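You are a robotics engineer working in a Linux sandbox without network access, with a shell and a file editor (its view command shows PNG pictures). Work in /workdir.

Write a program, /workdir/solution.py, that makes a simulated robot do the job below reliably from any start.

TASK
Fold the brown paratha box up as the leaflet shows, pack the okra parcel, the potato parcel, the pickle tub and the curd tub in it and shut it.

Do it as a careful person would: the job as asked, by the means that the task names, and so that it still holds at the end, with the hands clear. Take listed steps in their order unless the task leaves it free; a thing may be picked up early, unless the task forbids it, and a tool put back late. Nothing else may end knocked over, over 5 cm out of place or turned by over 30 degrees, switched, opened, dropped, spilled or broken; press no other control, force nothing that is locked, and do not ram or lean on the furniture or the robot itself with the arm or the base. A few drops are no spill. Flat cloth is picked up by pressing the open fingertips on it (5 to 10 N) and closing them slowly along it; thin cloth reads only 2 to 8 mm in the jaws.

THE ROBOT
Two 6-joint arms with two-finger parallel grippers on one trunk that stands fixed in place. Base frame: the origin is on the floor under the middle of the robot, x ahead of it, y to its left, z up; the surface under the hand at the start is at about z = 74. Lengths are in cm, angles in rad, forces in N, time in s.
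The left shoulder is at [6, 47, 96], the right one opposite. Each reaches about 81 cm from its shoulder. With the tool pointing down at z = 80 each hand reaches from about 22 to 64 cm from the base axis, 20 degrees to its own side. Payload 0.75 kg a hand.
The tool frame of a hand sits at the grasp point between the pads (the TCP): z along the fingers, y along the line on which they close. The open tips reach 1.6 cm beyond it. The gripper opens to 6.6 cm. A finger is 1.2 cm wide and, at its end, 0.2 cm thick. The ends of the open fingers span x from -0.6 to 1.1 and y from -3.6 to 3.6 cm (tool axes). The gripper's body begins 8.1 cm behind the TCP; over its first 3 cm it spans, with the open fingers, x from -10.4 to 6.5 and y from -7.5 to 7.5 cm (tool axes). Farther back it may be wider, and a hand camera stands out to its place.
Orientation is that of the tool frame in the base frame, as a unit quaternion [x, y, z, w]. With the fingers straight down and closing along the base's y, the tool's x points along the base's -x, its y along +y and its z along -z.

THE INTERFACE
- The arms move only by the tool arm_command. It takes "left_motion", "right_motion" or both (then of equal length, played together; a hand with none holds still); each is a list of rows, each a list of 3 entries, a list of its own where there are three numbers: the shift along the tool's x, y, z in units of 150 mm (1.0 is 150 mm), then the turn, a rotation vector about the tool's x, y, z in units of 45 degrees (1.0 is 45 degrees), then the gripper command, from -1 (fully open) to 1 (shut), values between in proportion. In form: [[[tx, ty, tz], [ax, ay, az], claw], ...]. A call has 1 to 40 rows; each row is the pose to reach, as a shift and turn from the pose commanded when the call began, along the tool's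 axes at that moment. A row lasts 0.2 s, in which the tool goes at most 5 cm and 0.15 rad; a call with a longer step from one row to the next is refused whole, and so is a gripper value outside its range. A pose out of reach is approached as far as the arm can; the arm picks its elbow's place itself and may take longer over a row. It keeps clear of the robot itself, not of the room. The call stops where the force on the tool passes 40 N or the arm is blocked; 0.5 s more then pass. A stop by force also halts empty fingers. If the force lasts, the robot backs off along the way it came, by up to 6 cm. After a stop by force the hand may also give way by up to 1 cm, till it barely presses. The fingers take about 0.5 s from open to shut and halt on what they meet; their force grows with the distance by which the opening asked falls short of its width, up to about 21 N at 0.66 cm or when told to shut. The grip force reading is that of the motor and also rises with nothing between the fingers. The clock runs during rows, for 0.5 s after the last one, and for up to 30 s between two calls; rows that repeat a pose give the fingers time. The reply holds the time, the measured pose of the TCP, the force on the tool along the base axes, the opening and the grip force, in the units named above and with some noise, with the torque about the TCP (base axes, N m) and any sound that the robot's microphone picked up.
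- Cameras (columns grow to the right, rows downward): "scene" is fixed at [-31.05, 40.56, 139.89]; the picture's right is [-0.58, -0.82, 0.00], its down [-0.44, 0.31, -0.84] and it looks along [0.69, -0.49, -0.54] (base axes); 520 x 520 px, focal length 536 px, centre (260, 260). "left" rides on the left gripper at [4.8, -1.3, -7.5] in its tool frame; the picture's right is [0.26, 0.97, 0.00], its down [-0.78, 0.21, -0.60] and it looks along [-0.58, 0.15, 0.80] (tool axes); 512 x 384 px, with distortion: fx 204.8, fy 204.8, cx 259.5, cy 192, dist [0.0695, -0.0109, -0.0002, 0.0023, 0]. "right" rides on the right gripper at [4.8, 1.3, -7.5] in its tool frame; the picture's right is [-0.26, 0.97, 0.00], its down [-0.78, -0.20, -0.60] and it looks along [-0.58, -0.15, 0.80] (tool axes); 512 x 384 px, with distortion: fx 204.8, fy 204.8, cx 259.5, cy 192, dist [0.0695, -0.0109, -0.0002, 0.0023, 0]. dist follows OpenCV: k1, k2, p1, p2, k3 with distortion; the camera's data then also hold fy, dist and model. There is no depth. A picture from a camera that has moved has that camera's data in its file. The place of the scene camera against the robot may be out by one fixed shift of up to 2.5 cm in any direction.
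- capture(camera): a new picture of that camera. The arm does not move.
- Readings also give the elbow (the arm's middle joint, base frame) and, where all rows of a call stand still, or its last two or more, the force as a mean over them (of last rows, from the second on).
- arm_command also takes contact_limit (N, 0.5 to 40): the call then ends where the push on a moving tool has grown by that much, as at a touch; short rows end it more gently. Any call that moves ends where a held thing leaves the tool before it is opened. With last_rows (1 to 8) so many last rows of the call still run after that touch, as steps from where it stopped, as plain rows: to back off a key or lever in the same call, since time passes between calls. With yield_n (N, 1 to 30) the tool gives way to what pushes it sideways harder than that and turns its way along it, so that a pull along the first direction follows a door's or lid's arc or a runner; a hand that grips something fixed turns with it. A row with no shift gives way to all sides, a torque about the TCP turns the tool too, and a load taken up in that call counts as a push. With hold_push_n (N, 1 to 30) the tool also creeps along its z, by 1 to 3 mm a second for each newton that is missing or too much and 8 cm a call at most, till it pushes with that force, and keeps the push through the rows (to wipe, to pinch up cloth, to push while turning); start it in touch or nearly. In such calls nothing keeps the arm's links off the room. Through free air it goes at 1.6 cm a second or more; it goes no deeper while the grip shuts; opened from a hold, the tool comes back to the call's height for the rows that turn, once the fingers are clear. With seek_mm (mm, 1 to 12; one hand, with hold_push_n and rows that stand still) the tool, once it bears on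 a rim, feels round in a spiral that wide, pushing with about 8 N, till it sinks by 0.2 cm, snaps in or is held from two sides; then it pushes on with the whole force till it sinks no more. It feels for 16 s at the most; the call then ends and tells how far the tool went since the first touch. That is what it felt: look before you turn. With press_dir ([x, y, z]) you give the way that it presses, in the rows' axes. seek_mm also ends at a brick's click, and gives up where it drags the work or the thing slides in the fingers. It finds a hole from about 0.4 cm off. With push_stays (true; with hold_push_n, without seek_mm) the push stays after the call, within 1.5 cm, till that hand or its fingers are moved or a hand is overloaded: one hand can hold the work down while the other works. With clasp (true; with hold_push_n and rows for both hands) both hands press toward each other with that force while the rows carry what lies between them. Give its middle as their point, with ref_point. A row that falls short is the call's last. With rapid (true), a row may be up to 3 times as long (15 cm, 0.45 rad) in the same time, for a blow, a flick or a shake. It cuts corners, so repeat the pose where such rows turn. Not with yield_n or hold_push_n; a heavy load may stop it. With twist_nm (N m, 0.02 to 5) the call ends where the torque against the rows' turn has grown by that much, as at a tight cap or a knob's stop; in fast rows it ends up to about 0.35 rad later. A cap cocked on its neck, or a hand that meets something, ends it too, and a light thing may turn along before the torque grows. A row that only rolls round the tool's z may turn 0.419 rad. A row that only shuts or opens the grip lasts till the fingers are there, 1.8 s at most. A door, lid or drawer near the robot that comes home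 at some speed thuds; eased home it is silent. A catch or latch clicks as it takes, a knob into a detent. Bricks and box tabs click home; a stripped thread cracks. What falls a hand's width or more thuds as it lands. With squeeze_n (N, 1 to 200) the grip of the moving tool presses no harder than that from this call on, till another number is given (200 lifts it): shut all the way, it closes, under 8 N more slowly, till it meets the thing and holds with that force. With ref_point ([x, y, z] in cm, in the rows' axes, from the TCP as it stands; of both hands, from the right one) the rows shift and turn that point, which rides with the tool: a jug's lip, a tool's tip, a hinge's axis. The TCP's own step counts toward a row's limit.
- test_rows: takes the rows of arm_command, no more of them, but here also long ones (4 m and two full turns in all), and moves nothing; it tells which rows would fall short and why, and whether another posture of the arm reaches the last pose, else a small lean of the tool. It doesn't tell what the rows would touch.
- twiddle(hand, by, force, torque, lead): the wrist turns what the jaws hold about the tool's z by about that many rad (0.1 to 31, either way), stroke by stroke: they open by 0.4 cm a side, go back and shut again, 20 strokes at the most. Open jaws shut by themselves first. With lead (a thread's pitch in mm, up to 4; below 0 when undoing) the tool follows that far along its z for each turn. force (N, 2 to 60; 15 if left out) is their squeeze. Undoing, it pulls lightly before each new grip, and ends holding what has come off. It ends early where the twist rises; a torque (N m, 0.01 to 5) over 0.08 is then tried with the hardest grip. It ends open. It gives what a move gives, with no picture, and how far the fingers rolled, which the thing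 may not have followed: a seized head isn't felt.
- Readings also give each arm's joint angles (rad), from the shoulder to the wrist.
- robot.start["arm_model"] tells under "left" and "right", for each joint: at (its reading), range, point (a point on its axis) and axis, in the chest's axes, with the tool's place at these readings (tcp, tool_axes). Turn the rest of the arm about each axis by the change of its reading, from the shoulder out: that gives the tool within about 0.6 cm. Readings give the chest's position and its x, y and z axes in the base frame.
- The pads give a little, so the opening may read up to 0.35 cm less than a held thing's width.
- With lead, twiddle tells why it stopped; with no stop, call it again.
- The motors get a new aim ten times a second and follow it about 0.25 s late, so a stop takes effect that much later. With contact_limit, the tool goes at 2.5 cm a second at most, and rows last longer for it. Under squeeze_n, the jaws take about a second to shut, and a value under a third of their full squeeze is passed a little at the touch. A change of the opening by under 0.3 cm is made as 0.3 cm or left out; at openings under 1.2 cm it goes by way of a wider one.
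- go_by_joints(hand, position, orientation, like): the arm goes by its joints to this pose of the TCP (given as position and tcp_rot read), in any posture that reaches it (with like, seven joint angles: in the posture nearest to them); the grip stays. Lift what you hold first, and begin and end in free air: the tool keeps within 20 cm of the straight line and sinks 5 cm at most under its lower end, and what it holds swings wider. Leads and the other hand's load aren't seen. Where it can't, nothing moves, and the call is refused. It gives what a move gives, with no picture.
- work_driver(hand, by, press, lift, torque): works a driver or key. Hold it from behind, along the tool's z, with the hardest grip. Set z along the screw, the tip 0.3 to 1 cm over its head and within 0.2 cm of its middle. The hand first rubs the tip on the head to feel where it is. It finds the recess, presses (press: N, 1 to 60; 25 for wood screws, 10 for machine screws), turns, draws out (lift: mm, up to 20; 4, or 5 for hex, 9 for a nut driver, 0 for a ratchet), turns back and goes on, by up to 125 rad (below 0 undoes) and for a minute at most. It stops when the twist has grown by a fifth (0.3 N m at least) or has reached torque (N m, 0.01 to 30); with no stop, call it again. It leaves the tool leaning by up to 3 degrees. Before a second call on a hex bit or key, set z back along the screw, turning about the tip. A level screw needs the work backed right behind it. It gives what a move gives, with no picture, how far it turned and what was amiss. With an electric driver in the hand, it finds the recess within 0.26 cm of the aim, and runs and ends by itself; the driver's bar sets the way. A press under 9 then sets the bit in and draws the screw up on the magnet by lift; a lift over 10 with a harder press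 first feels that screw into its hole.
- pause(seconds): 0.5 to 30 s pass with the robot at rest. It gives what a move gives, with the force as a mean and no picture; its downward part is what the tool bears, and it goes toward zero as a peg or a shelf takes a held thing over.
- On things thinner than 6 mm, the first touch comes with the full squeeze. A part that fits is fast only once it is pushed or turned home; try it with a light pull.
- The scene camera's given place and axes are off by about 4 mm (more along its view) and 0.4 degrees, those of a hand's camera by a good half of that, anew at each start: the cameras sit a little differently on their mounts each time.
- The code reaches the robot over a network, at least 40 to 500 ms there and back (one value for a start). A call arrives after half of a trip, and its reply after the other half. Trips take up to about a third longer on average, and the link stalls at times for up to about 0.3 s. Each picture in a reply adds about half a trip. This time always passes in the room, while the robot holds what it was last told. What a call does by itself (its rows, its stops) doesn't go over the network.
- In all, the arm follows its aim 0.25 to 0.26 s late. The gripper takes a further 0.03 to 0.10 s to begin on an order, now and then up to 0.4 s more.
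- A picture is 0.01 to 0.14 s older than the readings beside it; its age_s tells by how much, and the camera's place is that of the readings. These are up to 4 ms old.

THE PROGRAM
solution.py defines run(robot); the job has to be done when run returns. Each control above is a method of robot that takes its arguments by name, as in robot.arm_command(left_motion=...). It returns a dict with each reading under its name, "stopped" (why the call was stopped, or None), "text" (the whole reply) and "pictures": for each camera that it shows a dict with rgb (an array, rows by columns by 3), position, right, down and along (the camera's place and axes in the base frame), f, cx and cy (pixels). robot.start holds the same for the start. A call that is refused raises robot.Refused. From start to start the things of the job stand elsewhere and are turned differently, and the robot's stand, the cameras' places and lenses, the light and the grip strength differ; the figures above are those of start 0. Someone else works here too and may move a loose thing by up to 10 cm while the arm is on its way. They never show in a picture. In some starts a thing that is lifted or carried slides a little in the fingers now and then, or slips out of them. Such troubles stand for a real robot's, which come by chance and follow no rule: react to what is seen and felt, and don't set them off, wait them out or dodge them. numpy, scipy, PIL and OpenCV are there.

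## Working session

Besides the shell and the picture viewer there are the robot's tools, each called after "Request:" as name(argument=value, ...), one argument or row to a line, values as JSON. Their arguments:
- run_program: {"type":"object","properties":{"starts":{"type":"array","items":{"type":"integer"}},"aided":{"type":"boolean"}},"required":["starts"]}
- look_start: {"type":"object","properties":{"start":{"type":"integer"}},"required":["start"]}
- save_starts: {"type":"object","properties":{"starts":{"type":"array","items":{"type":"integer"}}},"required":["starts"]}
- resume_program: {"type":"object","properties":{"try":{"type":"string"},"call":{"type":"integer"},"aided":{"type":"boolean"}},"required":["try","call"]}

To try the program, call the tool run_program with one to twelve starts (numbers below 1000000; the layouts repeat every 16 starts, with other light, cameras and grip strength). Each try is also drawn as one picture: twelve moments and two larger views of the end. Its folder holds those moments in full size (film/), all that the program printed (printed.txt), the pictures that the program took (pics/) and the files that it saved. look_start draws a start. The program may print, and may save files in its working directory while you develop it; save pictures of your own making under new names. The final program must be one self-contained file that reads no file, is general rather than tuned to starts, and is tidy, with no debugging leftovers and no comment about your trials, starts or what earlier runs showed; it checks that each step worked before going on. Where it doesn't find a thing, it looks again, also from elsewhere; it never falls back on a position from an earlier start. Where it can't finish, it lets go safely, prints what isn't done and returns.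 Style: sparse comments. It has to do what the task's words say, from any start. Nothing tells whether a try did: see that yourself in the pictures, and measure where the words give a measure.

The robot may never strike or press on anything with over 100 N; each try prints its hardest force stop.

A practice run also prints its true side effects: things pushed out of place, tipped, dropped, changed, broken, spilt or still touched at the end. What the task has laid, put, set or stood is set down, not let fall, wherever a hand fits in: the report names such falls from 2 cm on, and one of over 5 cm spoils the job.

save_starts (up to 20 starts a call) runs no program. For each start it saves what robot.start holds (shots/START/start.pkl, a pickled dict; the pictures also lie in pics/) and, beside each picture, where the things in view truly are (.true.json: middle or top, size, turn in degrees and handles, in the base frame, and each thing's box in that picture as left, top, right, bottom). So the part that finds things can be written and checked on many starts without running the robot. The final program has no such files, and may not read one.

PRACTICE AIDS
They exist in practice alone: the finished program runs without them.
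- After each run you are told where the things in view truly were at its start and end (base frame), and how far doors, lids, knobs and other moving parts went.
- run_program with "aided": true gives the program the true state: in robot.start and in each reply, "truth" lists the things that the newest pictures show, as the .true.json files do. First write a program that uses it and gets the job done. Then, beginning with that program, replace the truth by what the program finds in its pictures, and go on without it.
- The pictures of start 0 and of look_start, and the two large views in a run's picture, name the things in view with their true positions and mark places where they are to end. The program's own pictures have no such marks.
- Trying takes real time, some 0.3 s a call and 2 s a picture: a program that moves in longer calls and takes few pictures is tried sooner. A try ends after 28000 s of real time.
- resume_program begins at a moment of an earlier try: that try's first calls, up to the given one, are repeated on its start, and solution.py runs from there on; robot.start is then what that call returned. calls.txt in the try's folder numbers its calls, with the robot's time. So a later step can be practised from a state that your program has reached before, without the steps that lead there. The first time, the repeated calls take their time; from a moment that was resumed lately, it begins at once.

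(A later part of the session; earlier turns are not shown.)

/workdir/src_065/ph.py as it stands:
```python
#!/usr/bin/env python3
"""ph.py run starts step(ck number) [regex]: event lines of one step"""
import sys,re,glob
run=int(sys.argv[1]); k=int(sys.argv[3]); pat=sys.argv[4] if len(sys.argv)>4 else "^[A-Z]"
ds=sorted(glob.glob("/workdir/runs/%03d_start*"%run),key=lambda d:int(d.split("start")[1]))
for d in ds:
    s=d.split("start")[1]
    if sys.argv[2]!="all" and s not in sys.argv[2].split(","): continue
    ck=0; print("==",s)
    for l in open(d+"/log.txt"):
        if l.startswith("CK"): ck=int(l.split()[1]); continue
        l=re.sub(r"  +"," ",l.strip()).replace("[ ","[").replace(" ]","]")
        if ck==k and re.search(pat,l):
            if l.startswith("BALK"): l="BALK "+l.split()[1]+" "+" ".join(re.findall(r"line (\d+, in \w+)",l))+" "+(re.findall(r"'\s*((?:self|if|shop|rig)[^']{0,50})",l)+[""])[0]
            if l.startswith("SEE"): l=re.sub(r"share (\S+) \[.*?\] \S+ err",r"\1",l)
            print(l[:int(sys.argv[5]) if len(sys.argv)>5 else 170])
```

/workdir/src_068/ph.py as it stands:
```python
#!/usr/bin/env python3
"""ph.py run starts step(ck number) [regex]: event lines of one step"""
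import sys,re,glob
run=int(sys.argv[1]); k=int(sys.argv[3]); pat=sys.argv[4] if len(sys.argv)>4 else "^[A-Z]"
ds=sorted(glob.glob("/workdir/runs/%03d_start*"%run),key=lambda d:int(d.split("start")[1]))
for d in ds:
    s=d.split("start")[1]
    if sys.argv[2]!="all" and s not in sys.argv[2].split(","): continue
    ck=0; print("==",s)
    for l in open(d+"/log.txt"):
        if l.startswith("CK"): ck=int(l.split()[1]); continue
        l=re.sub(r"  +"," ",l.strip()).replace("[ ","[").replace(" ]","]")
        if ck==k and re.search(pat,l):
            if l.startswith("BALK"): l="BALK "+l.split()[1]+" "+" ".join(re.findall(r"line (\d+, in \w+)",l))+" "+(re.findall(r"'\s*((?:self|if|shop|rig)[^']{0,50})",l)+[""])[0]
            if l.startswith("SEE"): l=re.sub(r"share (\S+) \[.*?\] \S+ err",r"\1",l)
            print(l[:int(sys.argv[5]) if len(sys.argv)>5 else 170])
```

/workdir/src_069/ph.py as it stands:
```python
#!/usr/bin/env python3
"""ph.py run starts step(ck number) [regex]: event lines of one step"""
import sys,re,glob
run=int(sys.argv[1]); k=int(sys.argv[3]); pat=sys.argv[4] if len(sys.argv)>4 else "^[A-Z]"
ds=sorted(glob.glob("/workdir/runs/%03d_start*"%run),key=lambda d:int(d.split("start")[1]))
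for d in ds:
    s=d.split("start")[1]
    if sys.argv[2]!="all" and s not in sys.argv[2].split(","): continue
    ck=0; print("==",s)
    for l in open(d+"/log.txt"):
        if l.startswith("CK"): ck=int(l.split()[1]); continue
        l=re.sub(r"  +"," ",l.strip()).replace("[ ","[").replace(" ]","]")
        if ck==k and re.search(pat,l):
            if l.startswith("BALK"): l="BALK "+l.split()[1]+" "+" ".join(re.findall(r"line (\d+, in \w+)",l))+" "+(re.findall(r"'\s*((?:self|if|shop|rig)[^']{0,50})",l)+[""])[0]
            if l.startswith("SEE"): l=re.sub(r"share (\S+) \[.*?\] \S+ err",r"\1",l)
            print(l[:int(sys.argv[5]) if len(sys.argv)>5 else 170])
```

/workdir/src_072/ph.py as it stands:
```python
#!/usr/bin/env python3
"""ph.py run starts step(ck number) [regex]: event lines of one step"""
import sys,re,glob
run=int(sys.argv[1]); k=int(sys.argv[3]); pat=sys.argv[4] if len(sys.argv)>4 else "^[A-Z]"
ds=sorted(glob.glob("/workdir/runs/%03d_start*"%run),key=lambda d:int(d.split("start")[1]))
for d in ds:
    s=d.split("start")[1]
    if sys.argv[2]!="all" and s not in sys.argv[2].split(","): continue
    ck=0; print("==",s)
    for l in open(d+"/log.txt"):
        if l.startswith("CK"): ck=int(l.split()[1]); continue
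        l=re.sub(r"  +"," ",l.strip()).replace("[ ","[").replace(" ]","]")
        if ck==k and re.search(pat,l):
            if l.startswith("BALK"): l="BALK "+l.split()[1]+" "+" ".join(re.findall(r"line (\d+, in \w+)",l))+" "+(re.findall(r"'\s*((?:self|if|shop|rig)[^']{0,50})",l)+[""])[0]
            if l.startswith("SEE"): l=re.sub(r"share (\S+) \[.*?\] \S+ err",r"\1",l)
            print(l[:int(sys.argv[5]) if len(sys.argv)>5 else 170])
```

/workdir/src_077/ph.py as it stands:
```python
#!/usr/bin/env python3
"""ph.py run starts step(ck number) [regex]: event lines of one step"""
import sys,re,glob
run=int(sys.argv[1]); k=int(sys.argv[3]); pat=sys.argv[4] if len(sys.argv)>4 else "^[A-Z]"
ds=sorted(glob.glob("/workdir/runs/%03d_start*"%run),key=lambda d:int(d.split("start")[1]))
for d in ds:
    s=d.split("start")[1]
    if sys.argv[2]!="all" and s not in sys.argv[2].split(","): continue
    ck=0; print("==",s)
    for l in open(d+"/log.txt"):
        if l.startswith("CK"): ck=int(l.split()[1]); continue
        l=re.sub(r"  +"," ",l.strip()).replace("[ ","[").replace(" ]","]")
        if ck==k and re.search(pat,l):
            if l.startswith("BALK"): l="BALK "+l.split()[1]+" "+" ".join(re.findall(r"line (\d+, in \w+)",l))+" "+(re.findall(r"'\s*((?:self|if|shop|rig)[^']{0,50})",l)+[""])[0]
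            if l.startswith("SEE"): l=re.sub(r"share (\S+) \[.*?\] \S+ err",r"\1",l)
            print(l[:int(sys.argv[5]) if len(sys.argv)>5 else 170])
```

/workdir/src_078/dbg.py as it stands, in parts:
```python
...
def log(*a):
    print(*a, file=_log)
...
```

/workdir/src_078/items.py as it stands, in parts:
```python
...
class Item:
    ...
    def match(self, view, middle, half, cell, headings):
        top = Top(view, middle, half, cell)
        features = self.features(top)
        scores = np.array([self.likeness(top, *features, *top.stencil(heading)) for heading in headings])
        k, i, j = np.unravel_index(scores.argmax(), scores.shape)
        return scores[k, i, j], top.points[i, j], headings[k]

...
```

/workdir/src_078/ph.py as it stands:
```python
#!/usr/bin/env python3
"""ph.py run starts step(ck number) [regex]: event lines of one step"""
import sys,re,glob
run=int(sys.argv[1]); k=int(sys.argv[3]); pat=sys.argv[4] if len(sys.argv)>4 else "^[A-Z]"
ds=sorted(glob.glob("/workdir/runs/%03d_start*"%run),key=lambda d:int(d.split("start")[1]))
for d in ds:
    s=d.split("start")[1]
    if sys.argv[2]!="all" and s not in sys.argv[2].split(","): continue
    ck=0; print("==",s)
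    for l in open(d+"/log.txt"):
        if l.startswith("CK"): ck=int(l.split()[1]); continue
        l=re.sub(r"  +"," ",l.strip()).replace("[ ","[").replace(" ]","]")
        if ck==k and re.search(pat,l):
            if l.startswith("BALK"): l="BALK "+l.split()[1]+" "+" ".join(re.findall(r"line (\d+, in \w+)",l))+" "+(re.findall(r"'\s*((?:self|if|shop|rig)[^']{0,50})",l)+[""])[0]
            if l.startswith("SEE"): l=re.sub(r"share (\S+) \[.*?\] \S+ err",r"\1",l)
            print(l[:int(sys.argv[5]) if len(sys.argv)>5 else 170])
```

```bash
cd /workdir/src; for s in 56 58; do ./ph.py 78 $s 5 "" 10 >/dev/null; python3 - <<EOF
import re
L=open("/workdir/runs/078_start$s/log.txt").read().split("\n")
last=None
for l in L:
    if l.startswith("CK"): print(l.split()[1]+"@"+l.split()[3],end=" ")
    m=re.match(r"(\d+) t.* wt=(-?\d+)",l)
    if m and int(m[1])>350:
        if last is None or abs(int(m[2])-last)>2: print("%s:wt%s"%(m[1],m[2]),end=" "); last=int(m[2])
    if "click" in l: print("CLICK@"+l.split()[0],end=" ")
print()
EOF
done
```

```text
1@42 2@247 3@306 352:wt1 357:wt4 359:wt9 366:wt2 4@369 5@399 432:wt5 433:wt8 434:wt12 435:wt26 436:wt40 437:wt50 439:wt54 448:wt66 449:wt88 CLICK@449 6@459 7@601 8@631 9@651 10@797 809:wt84 814:wt80 864:wt76 896:wt73 900:wt66 11@901 
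1@42 2@206 3@267 4@331 351:wt2 5@378 413:wt5 414:wt10 415:wt24 416:wt21 417:wt30 418:wt50 419:wt47 420:wt53 429:wt56 430:wt63 431:wt88 CLICK@431 6@441 7@642 8@665 9@700 10@863 940:wt79 943:wt65 952:wt60 11@968 
```

```bash
cd /workdir/src; wc -l *.py | tail -30; cat pack.py
```

```text
    19 p1.py
    17 p2.py
   313 pack.py
    16 ph.py
    10 plot.py
    11 r1.py
   191 rig.py
    35 room.py
   332 see.py
   347 shop.py
    21 smoke_probe.py
    20 t1.py
    34 t10.py
    81 t11.py
     7 t12.py
     8 t13.py
     9 t14.py
     9 t15.py
    23 t16.py
    17 t17.py
    12 t2.py
    26 t3.py
    21 t4.py
    13 t5.py
    23 t6.py
    25 t7.py
    25 t8.py
    10 t9.py
   441 works.py
  3390 total


class Shut(Work):
    """Lifts the lid over from behind, then spans it with the open fingers, which bend its flap in behind the front wall."""

    title, tries = "shut the lid with its flaps inside", 5
    options = [(0,), (12,), (24,), (-12,)]
    shapes = [{}, {"back wall": 90, "lid": 20}]
    SWING = [(25, 10, 16), (45, 14, 14), (65, 16, 11), (80, 18, 9), (90, 20, 8), (90, 35, 9), (90, 50, 12), (90, 62, 14.5)]
    LOOKOUTS = (7, 25, 19), (-10, 24, 22)
    LOOSE, SPRUNG = {"back wall": (0, 96), "lid": (15, 99), "lid flap": (0, 99)}, (25, 38)

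    @staticmethod
    def hinge(card, skew):
        return Crease(card, (0, -9.95), (0, -1), 1, skew)

    @staticmethod
    def spanning(k, lid, lean, gap, off=0.15):
        return k.pose(1, *on_lid(90, lid, 14.52, off), lean, gap)

    def tucking(self, k, lid, flap):
        along, down = vec(4.8, 0.2) + 3.2 * polar(flap)
        return self.spanning(k, lid, math.degrees(math.atan2(down, along)) + lid - 90, math.hypot(along, down))

    def lifting(self, k, wall, lid, flap):
        """The way of the shut fingers down behind the lid, in under it and up with it."""
        swing = [station for station in self.SWING if sum(station[:2]) > min(wall + lid + 5, 135)]
        under, end = on_lid(wall, lid, swing[0][2], 3), on_lid(wall, lid, 19.22)
        if wall + lid < 30:
            under = vec(21, np.clip(end[1] - 1.2, 0.5, 1.5))
        behind = max(under[0], end[0], end[0] + 4.5 * polar(wall + lid + flap)[0]) + 2.2
        entry = [k.pose(0, *place, -50, 0) for place in ((behind, max(16, under[1])), (behind, max(2.5, under[1])), under)]
        return entry, [k.pose(1, *on_lid(w, l, d, 0.15), -50 + 0.6 * max(0, w + l - 125), 0) for w, l, d in swing]

    def poses(self, card, skew):
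        k, slid = self.hinge(card, skew), self.hinge(card.posed(card.place + card.towards(0, 3)), skew)
        entry, swing = self.lifting(k, 18, 0, 60)
        look = Crease(card, (-5, -4), (0, -1), 1).pose(0, 0, 18, 0, 0)
        ways = [look] + entry + swing[::2] + [self.spanning(slid, 62, -34, FULL_GAP), self.tucking(slid, 81, 100), self.spanning(slid, 90, 0, 3)]
        return [("right", p, R) for p, R, _ in ways]

    def observe(self, lowest, *guesses):
        """Has the left hand look at the lid from two places in front of the box; tells if it was made out."""
        card, shop, was = self.card, self.shop, self.card.state
        for wall, lid in guesses:
            card.state = was.copy()
            card["back wall"], card["lid"] = wall, lid
            shop.touched(dict(self.LOOSE, **{"back wall": (lowest, 96)}))
            for place in self.LOOKOUTS:
                shop.fly("left", *shop.vantage("left", card.at(0, 3, 3), card.at(*place)))
                share = shop.track("left")
            if share > 0.5:
                break
        self.rig.park("left", shop.over)
        return share > 0.5

    def done(self):
        return self.card["back wall"] + self.card["lid"] > 173 and self.card["lid flap"] > 60

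    def do(self, skew):
        card, shop = self.card, self.shop
        k = self.hinge(card, skew)
        entry, swing = self.lifting(k, card["back wall"], card["lid"], card["lid flap"])
        shop.fly("right", *entry[0])
        self.go(*entry[1:], squeeze_n=200, within=0.3)
        try:
            self.move(*swing, step=1.5)
            self.move(*(self.spanning(k, 62, -34, gap) for gap in (0, 3, FULL_GAP)))
            card.state[:2] += card.towards(0, 2)[:2]
            if not self.observe(84, (90, 52)):
                raise Balked
            self.tuck(self.hinge(card, skew))
        except Balked:
            card["back wall"], card["lid"] = self.SPRUNG
            shop.touched(self.LOOSE)
            raise

    def tuck(self, k):
        self.go(*(self.spanning(k, lid, lean, FULL_GAP) for lid, lean in ((62, -34), (66, -10), (70, 5))), step=0.8)
        for stations in (((70, 75), (70, 90), (70, 105), (70, 113)), ((75, 113), (80, 113)), ((81, 100),)):
            self.move(*(self.tucking(k, *station) for station in stations), step=0.3)
        self.move(*(self.spanning(k, *station) for station in ((82, 12, 5.6), (82, -8, 5.6), (85, -5, 3), (90, 0, 3))), step=0.6)
        self.move(*[self.spanning(k, 90, 0, 3)] * 2, push=-8 * UP)
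        self.card["lid flap"] = 86
        self.move(self.spanning(k, 90, 0, 3, 2), step=1)
        self.move(self.spanning(k, 90, 0, 3, 14))

    def check(self, option):
        return self.observe(0, (90, 90), self.SPRUNG) and self.done()


Carry = collections.namedtuple("Carry", "item hand grasp source target")


class Pack(Shut):
    """Carries the things into the box; what one hand cannot bring there is first set down between the hands."""

    title, shapes = "pack the box", [{}, {"back wall": 90}]
    GRASPS = list(itertools.product((0, 12, 24, -12), (0, 5, -5)))
    HAULS = list(itertools.product((0, 12, -12), (10, 13, 16, 19, 22, -10, -13, -16, -19, -22)))
    SPOTS = np.mgrid[24:53:2.0, -22:23:2.0].reshape(2, -1).T
    SEARCH = [(45, 14), (42, -6), (42, 32), (58, 8), (36, -26), (30, 10)]

    def __init__(self, shop, items):
        super().__init__(shop)
        self.items, self.overview, self.misses = items, None, collections.Counter()

    def liking(self, places):
        return super().liking(places) + np.minimum(-31 - places[:, 1], 0) / 4

    def slot(self, item, card):
        x, y, heading = item.slot
        return vec(*card.at(x, y, 0.2), card.heading + math.radians(heading))

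    def poses(self, card, skew):
        return super().poses(card, skew) + [("right", *self.hold(self.slot(item, card), skew, 0)) for item in self.items[:2]]

    def packed(self, item):
        if item.place is None:
            return False
        off = item.place - self.slot(item, self.card)
        return np.abs(off[:2] @ rot_z(self.card.heading)[:2, :2]).max() < 1.1 and (isinstance(item, Tub) or abs(math.sin(off[3])) < 0.2)

    def check(self, option):
        return all(map(self.packed, self.items))

    @staticmethod
    def hold(places, skew, tilt):
        """The pose of a hand that holds a thing at this place, with the fingers leaning sideways and along their closing line."""
        R = rot_z(places[..., 3] - math.pi / 2) @ rot_about(0, math.radians(tilt)) @ DOWN @ rot_y(math.radians(skew))
        return places[..., :3] + (1.1 + 0.012 * abs(tilt)) * UP - R @ vec(0.3, 0, 1.55), R

    def in_box(self, points):
        """How far points lie inside the walls of the box."""
        return 9.45 - np.abs((points[..., :2] - self.card.centre[:2]) @ rot_z(self.card.heading)[:2, :2]).max(-1)

    def free(self, item, points):
        """How far points are from the other things and the walls of the box."""
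        others = [other.apart(points) for other in self.items if other is not item and other.place is not None]
        return np.minimum.reduce(others + [np.abs(self.in_box(points))])

    def spare(self, hand, places, grasp):
        p, R = self.hold(places, *grasp)
        return np.minimum(self.rig.arms[hand].slack(p, R), self.rig.arms[hand].slack(p + 7 * UP, R))

    def ease(self, hand, item, places):
        """For each grasp and place: the merit of the best way round to hold the thing, and the place turned that way."""
        turned = places[:, None] + item.TURNS[:, None] * (0, 0, 0, 1)
        tips = np.array([(x * (item.WIDTH / 2 + 0.7), y * 0.7, 0) for x in (1, -1) for y in (1, -1)])
        room = self.free(item, turned[..., None, :3] + tips @ rot_z(-turned[..., 3])).min(-1) + 0.5
        merit = []
        for skew, tilt in self.GRASPS:
            slack = np.minimum(self.spare(hand, turned, (skew, tilt)), np.minimum(room, 1))
            spin = np.abs(self.rig.arms[hand].joints_for(*self.hold(turned, skew, tilt))[0][..., 5])
            cost = 0.1 * spin + abs(skew) / 120 + abs(tilt) / 6 + 0.25 * self.misses[item, hand, (skew, tilt)]
            merit.append(slack - 1 + 4 * np.minimum(slack - 0.2, 0) - cost)
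        return np.max(merit, -1), turned[np.arange(len(places)), np.argmax(merit, -1)]

    def leg(self, hand, item, sources, targets):
        """The merits of carries from a place to places, or from places to a place, and a function that gives one of them."""
        (take, sources), (put, targets) = self.ease(hand, item, sources), self.ease(hand, item, targets)
        merit, grasp = (take + put).max(0), (take + put).argmax(0)
        return merit, lambda k: Carry(item, hand, self.GRASPS[grasp[k]], *(ends[grasp[k], k % ends.shape[1]] for ends in (sources, targets)))

    def spots(self, item):
        """Places on the bare table where a thing can be set down."""
        headings = np.radians(np.arange(0, 180, 30) if isinstance(item, Parcel) else [0])
        places = np.array([(x, y, TABLE, heading) for x, y in self.SPOTS for heading in headings])
        points, room, view = item.outline(places, 1.5, 0.7), self.shop.room, self.overview
        pixels = view.project(points)
        covered = (view.sample(view.clear, pixels) - view.sample(view.bare, pixels)).mean(1)
        slack = np.minimum.reduce([room.clearance(points), points[..., 0].min(1) - room.edge, self.free(item, points).min(1) - 1,
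                                   -2 - self.in_box(points).max(1), 2 - 6 * covered])
        return places[slack > 0], np.minimum(slack[slack > 0], 1.5) / 2

    def carry(self, item, aside=False):
        """The next carry of a thing on its way into the box; with `aside`, one that ends on the table."""
        here, slot = item.place[None], self.slot(item, self.card)[None]
        merit, carry = max((self.leg(hand, item, here, slot) for hand in HANDS), key=lambda leg: leg[0][0])
        best, way = -np.inf if aside else merit[0], carry(0)
        spots, liking = self.spots(item) if best < -2 else ([], [])
        if len(spots):
            onward = np.maximum(*(self.leg(hand, item, spots, slot)[0] for hand in HANDS)) + liking - 1
            for hand in HANDS:
                merit, carry = self.leg(hand, item, here, spots)
                if (merit + onward).max() > best:
                    best, way = (merit + onward).max(), carry((merit + onward).argmax())
        if best < -25:
            raise Trouble("the hands do not reach the " + item.name)
        return way

    def haul(self, item):
        """For a thing that only leaning fingers reach: a slide along their closing line, till they can stand upright."""
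        ways = []
        for hand, turn, (skew, tilt) in itertools.product(HANDS, item.TURNS, self.HAULS):
            source = item.place + (0, 0, 0, turn)
            targets = source - np.sign(tilt) * np.arange(1.5, 12, 0.25)[:, None] * vec(*polar(math.degrees(source[3])), 0, 0)
            near, slack = self.spare(hand, targets, (skew, 0)) > 0.6, self.spare(hand, source, (skew, tilt))
            if near.any() and slack > -0.2:
                cost = abs(tilt) / 10 + abs(skew) / 120 + near.argmax() / 40 + 0.25 * self.misses[item, hand, (skew, tilt)]
                ways.append((cost - 3 * min(slack, 0.2), Carry(item, hand, (skew, tilt), source, targets[near.argmax()])))
        if not ways:
            raise Trouble("the hands do not reach the " + item.name)
        return min(ways, key=lambda way: way[0])[1]

    def route(self, item):
        """What to move next for the sake of a thing: the thing itself, or another that bars its way."""
        turned = item.place + item.TURNS[:, None] * (0, 0, 0, 1)
        if max(self.spare(hand, turned, grasp).max() for hand in HANDS for grasp in self.GRASPS) > 0:
            return self.carry(item)
        way = self.haul(item)
        track = item.outline(np.linspace(way.source, way.target, 6), 0.6, 0)
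        barring = [other for other in self.items if other is not item and other.place is not None and other.apart(track).min() < 0]
        return self.carry(barring[0], aside=True) if barring else way

    def foot(self, point):
        return TABLE + (0.2 if self.in_box(point) > 0 else 0.4 if self.shop.room.clearance(point[None] * (1, 1, 0) + TABLE * UP) < -1 else 0)

    def sight(self, item, view, near, reach):
        """Looks for a thing round a place, but not where another one has shown more plainly; tells if it is there."""
        score, place = item.spot(view, vec(*near[:2], self.foot(near[:3])), reach)
        if score > 0.55:
            score, place = item.spot(view, vec(*place[:2], self.foot(place[:3])), 0.5)
        rivals = [other.score for other in self.items if other is not item and other.place is not None and other.apart(place) < 1.5]
        if score <= max(rivals + [0.55]):
            return False
        item.score, item.place = score, place
        return True

    def find(self, item):
        """Looks for a thing round where it was last seen, then all over the table."""
        shop = self.shop
        for x, y in ([] if item.place is None else [item.place[:2]]) + self.SEARCH + [self.card.centre[:2]]:
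            hand, target = HANDS[int(y < -12)], vec(x, y, TABLE + 2)
            self.rig.park(partner(hand), shop.over)
            shop.fly(hand, *shop.vantage(hand, target, target + (-10, 5 if hand == "left" else -5, 22)))
            self.overview = shop.eyes.view(hand)
            found = [other for other in self.items if (other is item or not self.packed(other)) and self.sight(other, self.overview, target, 27)]
            if item in found:
                return
        raise Trouble("the %s was not found" % item.name)

    def fetch(self, item, hand, grasp, source, target):
        """Hovers over a thing, and moves it if it is where the hand expects it."""
        rig, shop = self.rig, self.shop
        (p, R), gap = self.hold(source, *grasp), 6.2 - 0.035 * abs(grasp[1])
        rig.park(partner(hand), shop.over)
        shop.fly(hand, p + 8 * UP, R, gap)
        seen = self.sight(item, shop.eyes.view(hand), source, 12)
        turn = wrap(2 * (item.place[3] - source[3])) / 2 if isinstance(item, Parcel) else 0
        if seen and (np.linalg.norm(item.place[:2] - source[:2]) > 1.3 or abs(turn) > 0.15):
            return
        self.misses[item, hand, grasp] += 1
        if not seen:
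            return self.find(item)
        source = vec(*item.place[:3], source[3] + turn)
        p, R = self.hold(source, *grasp)
        self.go((p + 3 * UP, R), hand=hand)
        self.move((p, R), hand=hand, step=1.0)
        if rig.pose(hand)[0][2] > p[2] + 0.7:
            raise Balked
        rig.grip(hand, 0, squeeze_n=5)
        rig.grip(hand, 0)
        if grasp in self.HAULS:
            stations = zip(np.linspace(source, target, 7)[1:], np.linspace(grasp[1], 0, 7)[1:])
            arrived = rig.go(hand, *(self.hold(place, grasp[0], tilt) for place, tilt in stations), step=0.6, within=0.3)
        elif not (arrived := self.bring(hand, item, *self.hold(target, *grasp))):
            self.bring(hand, item, p, R)
        p, R = rig.goal(hand)
        rig.grip(hand, min(rig.gap(hand) + 1.0, FULL_GAP))
        self.move((p + 3 * UP, R), (p + 8 * UP, R, gap), hand=hand)
        item.place = target if arrived else vec(*p[:2], *item.place[2:])
        view = shop.eyes.view(hand)
        self.recheck(view)
        if not (arrived and self.sight(item, view, target, 6)):
            self.find(item)

    def recheck(self, view):
        """Takes a proper look at the box if a picture suggests that it has moved."""
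        card = self.card.posed()
        seen = len(card.outline_in(view, card.state)[0]) > 120 and card.track([view], {}) > 0.7
        if seen and np.abs((card.place - self.card.place) * (1, 1, 12)).max() > 1:
            self.shop.touched()
            self.shop.look_from(*self.poses(self.card, 0)[0])

    def holds(self, hand, item):
        return item.WIDTH - 0.9 < self.rig.gap(hand) < item.WIDTH + 0.7

    def bring(self, hand, item, p, R):
        """Lifts the held thing no higher than need be and sets it down at a pose; tells if nothing went amiss."""
        rig = self.rig
        p0, R0 = rig.goal(hand)
        height = p[2] + (7.5 if self.in_box(np.linspace(p0, p, 12)).max() > -8 else 4.9)
        return (self.holds(hand, item) and rig.go(hand, (vec(*p0[:2], height), R0), within=0.3, carrying=True)
                and self.holds(hand, item) and rig.fly(hand, p + 4 * UP, R, 0, height, carrying=True)
                and rig.go(hand, (p + 3.1 * UP, R), carrying=True) and self.holds(hand, item)
                and rig.move(hand, (p + 0.05 * UP, R), step=0.8, carrying=True))

    def do(self, skew):
        for item in self.items:
            for _ in range(12):
                if item.place is None:
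                    self.find(item)
                if self.packed(item):
                    break
                way = self.route(item)
                try:
                    self.fetch(*way)
                except Balked:
                    self.shop.withdraw(1.2)
                    self.find(way.item)
            else:
                raise Trouble("could not pack the " + item.name)
```

```bash
cd /workdir/src; cat shop.py
```

```text
class Balked(Exception):
    """A hand was stopped on its way."""


class Crease:
    """Hand poses at a crease of the box; `out` points along the flat flap. One fingertip is inside, one outside."""

    def __init__(self, card, point, out, side, skew=0):
        self.point, self.out, self.side, self.skew = card.at(*point), card.towards(*out), side, skew

    def offset(self, finger, gap):
        return vec(0.4 - np.clip(self.skew / 20, -0.5, 0.5), -finger * self.side * gap / 2, 1.55)

    def pose(self, finger, along, height, lean, gap, ask=None):
        """The inner (-1) or outer (1) fingertip, or their middle (0), at this place."""
        upright = axes(-UP, -self.side * self.out) @ rot_y(math.radians(self.skew))
        R = rot(np.cross(self.out, UP) * math.radians(lean)) @ upright
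        return self.point + along * self.out + height * UP - R @ self.offset(finger, gap), R, gap if ask is None else ask

    def between(self, outer, inner, less=0.0):
        span = np.subtract(outer, inner)
        gap = np.linalg.norm(span)
        return self.pose(1, *outer, math.degrees(math.atan2(span[1], span[0])), gap, max(0.01, gap - less))


class Work:
    """A step on the box, with the hand poses and box shapes that it needs. The first pose is the one to look from."""

    hand, side, tries = "right", 1, 6
    options, shapes, unsure = [(0,)], [{}], {}

    def __init__(self, shop):
        self.shop, self.rig, self.card = shop, shop.rig, shop.card
        self.handicap = dict.fromkeys(self.options, 0.0)
        self.trim, self.failures = np.zeros(3), []

    def cost(self, option):
        return self.handicap[option] + abs(option[0]) / 25

    def blame(self, option, place):
        self.handicap[option] += 0.4
        self.failures.append(place)

    def liking(self, places):
        """Places at which the step has failed are liked less."""
        return -0.5 * sum(np.exp(-(((places - place) * (1, 1, 15)) ** 2).sum(1) / 12) for place in self.failures)

    def gained(self):
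        return False

    def check(self, option):
        self.shop.look_from(*self.shop.aside(self, option))
        self.shop.hover(self, option)
        return self.done()

    def go(self, *ways, hand=None, **options):
        if not self.rig.go(hand or self.hand, *ways, **options):
            raise Balked

    def move(self, *ways, hand=None, **options):
        if not self.rig.move(hand or self.hand, *ways, **options):
            raise Balked

    def tip(self, k, finger, hand=None):
        p, R = self.rig.pose(hand or self.hand)
        d = p + R @ k.offset(finger, self.rig.gap(hand or self.hand)) - k.point
        return d @ k.out, d[2]

    def bear(self, k, ways, want, gain=0.0, step=1.0, turn=0.06, **options):
        """Follows waypoints while the inner fingertip presses; the push is trimmed towards the wanted force."""
        rig = self.rig
        done = rig.move(self.hand, *ways, step=step, turn=turn, push=want + self.trim, at=k.offset(-1, rig.gap(self.hand)), **options)
        if done:
            self.trim = self.trim + gain * np.clip(want + rig.force(self.hand), -8, 8)
        return done


class Drag(Work):
    """Slides the box by a raised side."""

    options = list(itertools.product((0, 15, -15), (0, 5, -5), (1, -1)))
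    GRIP, PLACES = 1.5, np.mgrid[24:53:1.0, -44:-3:1.5, -0.7:0.71:0.07].reshape(3, -1).T

    def cost(self, option):
        skew, along, side = option
        if self.card["left side" if side > 0 else "right side"] < 55:
            return np.inf
        return super().cost(option) + abs(along) / 10 + (side < 0) / 2

    def places(self):
        return self.PLACES

    @staticmethod
    def crease(card, skew, along, side):
        return Crease(card, (9.6 * side, along), (side, 0), side, skew)

    def poses(self, card, *option):
        k = self.crease(card, *option)
        return [("right", *k.pose(0, 0, height, 0, 0)[:2]) for height in (14, self.GRIP)]

    def along(self, places, option):
        return [self.poses(self.card.posed(place), *option)[1] for place in places]

    def do(self, place, *option):
        ways = [pose[1:] for pose in self.along(np.linspace(self.card.place, place, 5), option)]
        self.slide(self.crease(self.card, *option), ways)
        self.card.state[[0, 1, 5]] = place
        self.move((ways[-1][0] + 7 * UP, ways[-1][1]))

    def slide(self, k, ways):
        name = "left side" if k.side > 0 else "right side"
        middle = 2.6 * math.cos(math.radians(self.card[name]))
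        self.shop.touched({name: (50, 100)})
        self.go(k.pose(0, middle, 7.5, 0, 5), k.pose(0, middle, self.GRIP, 0, 5), squeeze_n=200)
        self.move(k.pose(0, 0, self.GRIP, 0, 0.3, 0), step=0.4)
        self.rig.grip(self.hand, 0)
        self.go(*ways[1:], step=2.0, turn=0.06)
        self.rig.grip(self.hand, 5)


class Shove(Drag):
    """Slides the box without turning it, with the fingertips pressed on its floor."""

    options, GRIP = list(itertools.product((0, 15, -15), (-7, -2), (0, 5, -5))), 0.17

    def cost(self, option):
        return Work.cost(self, option) + (option[1] + 7) / 5 + abs(option[2]) / 8 + 0.8

    def places(self):
        return np.unique(self.PLACES * (1, 1, 0), axis=0) + (0, 0, self.card.heading)

    @staticmethod
    def crease(card, skew, along, across):
        return Crease(card, (across, along), (1, 0), 1, skew)

    def slide(self, k, ways):
        self.shop.touched()
        self.go(k.pose(0, 0, 7.5, 0, 0.4), k.pose(0, 0, 1, 0, 0.4), within=0.3)
        self.move(*ways[:1] * 3, *ways[1:], step=1.0, push=-8 * UP)
        p, R = ways[-1]
        self.move((p + (p - self.rig.pose(self.hand)[0]) * (1, 1, 0), R), step=1.0, push=-8 * UP)
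        self.move((self.rig.pose(self.hand)[0] + UP, R))


class Shop:
    """Brings the box to where a step can be done, looks at it, and has the step done until it shows."""

    def __init__(self, rig, eyes, room):
        self.rig, self.eyes, self.card, self.room = rig, eyes, eyes.card, room
        self.unsure, self.views, self.seen_from, self.slides, self.trying = {}, [], None, (), None

    @property
    def over(self):
        """A height at which the hands pass over the box."""
        return max(self.card.rim()[:, 2].max() + 5.5, TABLE + 11)

    def reach(self, poses, places):
        """By about how many cm the hands can pass through these poses, shifted and turned by each of the places."""
        turn, shift = rot_z(places[:, 2]), places * (1, 1, 0)
        slack, spins = np.full(len(places), 2.0), {hand: np.zeros(len(places)) for hand in HANDS}
        for hand, p, R in poses:
            live, arm = slack > -2, self.rig.arms[hand]
            p, R = turn[live] @ p + shift[live], turn[live] @ R
            spin = arm.joints_for(p, R)[0][:, 5]
            wound, spins[hand][live] = np.abs(spin - spins[hand][live]) > math.pi, spin
            slack[live] = np.minimum(slack[live], np.where(wound, -5, self.room.hand_slack(arm, p, R)))
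        return slack

    def slack(self, work, option, places):
        return self.reach(work.poses(self.card.posed(np.zeros(3)), *option), places)

    def room_for(self, shapes, places):
        rims = np.vstack([self.card.posed(np.zeros(3), shape).rim()[::2] for shape in shapes])
        return self.room.box_slack(rims @ rot_z(places[:, 2]).swapaxes(1, 2) + (places * (1, 1, 0))[:, None])

    def rate(self, work, places):
        """The best option for each place, with its slack and its merit."""
        slack = np.array([self.slack(work, option, places) for option in work.options])
        merit = np.minimum(slack, 0.7 + 0.4 * (slack - 0.7)) + 3 * np.minimum(slack - 0.2, 0)
        merit -= np.array([work.cost(option) for option in work.options])[:, None]
        best, each = merit.argmax(0), np.arange(len(places))
        return best, slack[best, each], merit[best, each]

    @staticmethod
    def comfort(room):
        return 3 * np.minimum(room - 0.5, 0) + 0.4 * np.minimum(room, 4)

    def plan(self, work):
        """How and where to slide the box for a step; None if it is best left where it is."""
        here = self.card.place[None]
        (_, (slack,), (merit,)), room = self.rate(work, here), self.room_for(work.shapes, here)[0]
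        merit += work.liking(here)
        if slack > 0 and room > 0.8 and merit > -1.2:
            return None
        for drag in map(copy.copy, self.slides):
            start = np.array([self.slack(drag, option, here)[0] - 2 * drag.handicap[option] - 10 * np.isinf(drag.cost(option))
                              for option in drag.options])
            if start.max() > -1:
                break
        else:
            return None
        drag.options = [option for option, slack in zip(drag.options, start) if slack >= min(start.max(), 0.3)]
        places = drag.places()
        rooms = self.room_for([{}] + work.shapes, places)
        places, rooms = places[rooms > -1], rooms[rooms > -1]
        _, _, merits = self.rate(work, places)
        holds, _, holding = self.rate(drag, places)
        merits += work.liking(places) + self.comfort(rooms) + np.minimum(holding, 0)
        merits -= np.linalg.norm((places - here) * (1, 1, 20), axis=1) / 40
        least = min(self.room_for([{}], here)[0], 0) - 0.3
        for k in np.argsort(-merits)[:1500]:
            if merits[k] < merit + self.comfort(room) + 0.4:
                break
            way, hold = np.linspace(here[0], places[k], 9), drag.options[holds[k]]
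            if self.room_for([{}], way[1:]).min() > least:
                if self.reach(drag.along(way, hold), np.zeros((1, 3))) > min(start.max(), 0) - 0.3:
                    return drag, places[k], hold
        return None

    def vantage(self, hand, target, wish):
        """The pose nearest to a wished place from which a hand's camera faces the target."""
        ps = wish + np.mgrid[-12:13:3, -12:13:3, 0:1].reshape(3, -1).T
        options = [(p, self.eyes.facing(p, target, roll), roll) for p in ps for roll in range(-90, 91, 30)]
        p, R, roll = (np.array(column) for column in zip(*options))
        slack = np.minimum(self.room.hand_slack(self.rig.arms[hand], p, R), 10 * (-0.55 - R[:, 2, 2]))
        best = (20 * np.minimum(slack - 1, 0) - np.linalg.norm(p - wish, axis=1) - np.abs(roll) / 20).argmax()
        return p[best], R[best]

    def fly(self, hand, p, R, gap=FULL_GAP):
        if not self.rig.fly(hand, p, R, gap, self.over):
            raise Balked

    def touched(self, hinges=()):
        self.unsure.update(hinges)
        self.views = []

    def track(self, hand):
        """Updates the box from a new picture and the last ones since it was touched; tells how well it fits."""
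        card, was = self.card, self.card.state.copy()
        unsure = {name: span for name, span in self.unsure.items() if name not in card.locked}
        self.views = self.views[-2:] + [self.eyes.view(hand)]
        share = card.track(self.views, unsure)
        if share < 0.7 and len(self.views) > 1:
            card.state, self.views = was, self.views[-1:]
            share = card.track(self.views, unsure)
        self.seen_from = self.rig.goal(hand)
        return share

    def watch(self, hand):
        """Updates the box from a hand's camera; looks from elsewhere if it is not plainly where it was thought to be."""
        card, was = self.card, self.card.state.copy()
        share = self.track(hand)
        if share < 0.7 or np.abs((card.state - was)[[0, 1, 5]] * (1, 1, 8)).max() > 3:
            sign = 1 if hand == "left" else -1
            for aside in ((-6, 10 * sign), (4, 14 * sign), (-8, 0), None):
                if aside is None:
                    raise Trouble("the box was lost from sight")
                if share < 0.55:
                    card.state = was.copy()
                wish = vec(*(card.centre[:2] + aside), max(self.over + 4, TABLE + 24))
                self.fly(hand, *self.vantage(hand, card.at(0, -3), wish))
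                share = self.track(hand)
                if share >= 0.55:
                    break
        if len(self.views) > 1:
            self.unsure = {}

    @staticmethod
    def near(one, other):
        return np.linalg.norm(one[0] - other[0]) < 4 and np.linalg.norm(rotvec(one[1].T @ other[1])) < 0.35

    def look_from(self, hand, p, R):
        """Looks at the box from about this pose, unless the hand has just done so; tells if it had."""
        self.rig.park(partner(hand), self.over)
        self.rig.pin(partner(hand))
        if not self.near((p, R), self.rig.goal(hand)):
            self.fly(hand, p, R)
        self.rig.pin(hand)
        if self.views and self.near(self.seen_from, self.rig.goal(hand)):
            return True
        self.watch(hand)
        return False

    def aside(self, work, option):
        """The pose from which a step is watched, swung to one side, where the angles of the flaps show better."""
        hand, p, R = work.poses(self.card, *option)[0]
        for angle in (36, -36, 26, -26, 16):
            turn = rot(R[:, 0] * math.radians(angle * work.side))
            pose = vec(*p[:2], TABLE) + turn[:, 2] / turn[2, 2] * (max(p[2], self.over + 1) - TABLE), turn @ R
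            if self.room.hand_slack(self.rig.arms[hand], *pose) > 0.2:
                return (hand, *pose)
        return hand, p, R

    def hover(self, work, option):
        """Has the hand wait over its work, and look at the box from there."""
        for _ in range(3):
            if self.look_from(*work.poses(self.card, *option)[0]):
                return
        self.fly(*work.poses(self.card, *option)[0])

    def approach(self, work):
        for attempt in range(4):
            plan = self.plan(work) if attempt < 3 else None
            if plan:
                drag, place, hold = plan
                self.trying = drag, hold
                self.hover(drag, hold)
                drag.do(place, *hold)
            option = work.options[self.rate(work, self.card.place[None])[0][0]]
            self.trying = work, option
            before = self.slack(work, option, self.card.place[None])[0]
            if before > -1.5:
                self.hover(work, option)
                if self.slack(work, option, self.card.place[None])[0] > min(before, 0.3) - 0.6:
                    return option
        raise Trouble("there is no place for the box at which the hands reach to " + work.title)

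    def withdraw(self, wider=FULL_GAP):
        """Lets go and lifts both hands off the box."""
        self.touched()
        for hand in HANDS:
            p, R = self.rig.pose(hand)
            if p[2] < self.over - 1:
                p = p + 0.8 * UP
                self.rig.move(hand, (p, R), (p, R), *[(p, R, min(self.rig.gap(hand) + wider, FULL_GAP))] * 3)
                back = p - 4 * R[:, 2]
                self.rig.move(hand, (back, R), (vec(*back[:2], max(self.over, back[2])), R), step=2)

    def carry_out(self, work):
        self.slides = Drag(self), Shove(self)
        for _ in range(work.tries):
            try:
                option = self.approach(work)
                self.touched(work.unsure)
                work.do(*option)
                self.touched()
                if work.check(option):
                    return
                if not work.gained():
                    work.blame(option, self.card.place)
            except Balked:
                step, option = self.trying
                step.blame(option, self.card.place)
                self.withdraw()
        raise Trouble("could not " + work.title)
```

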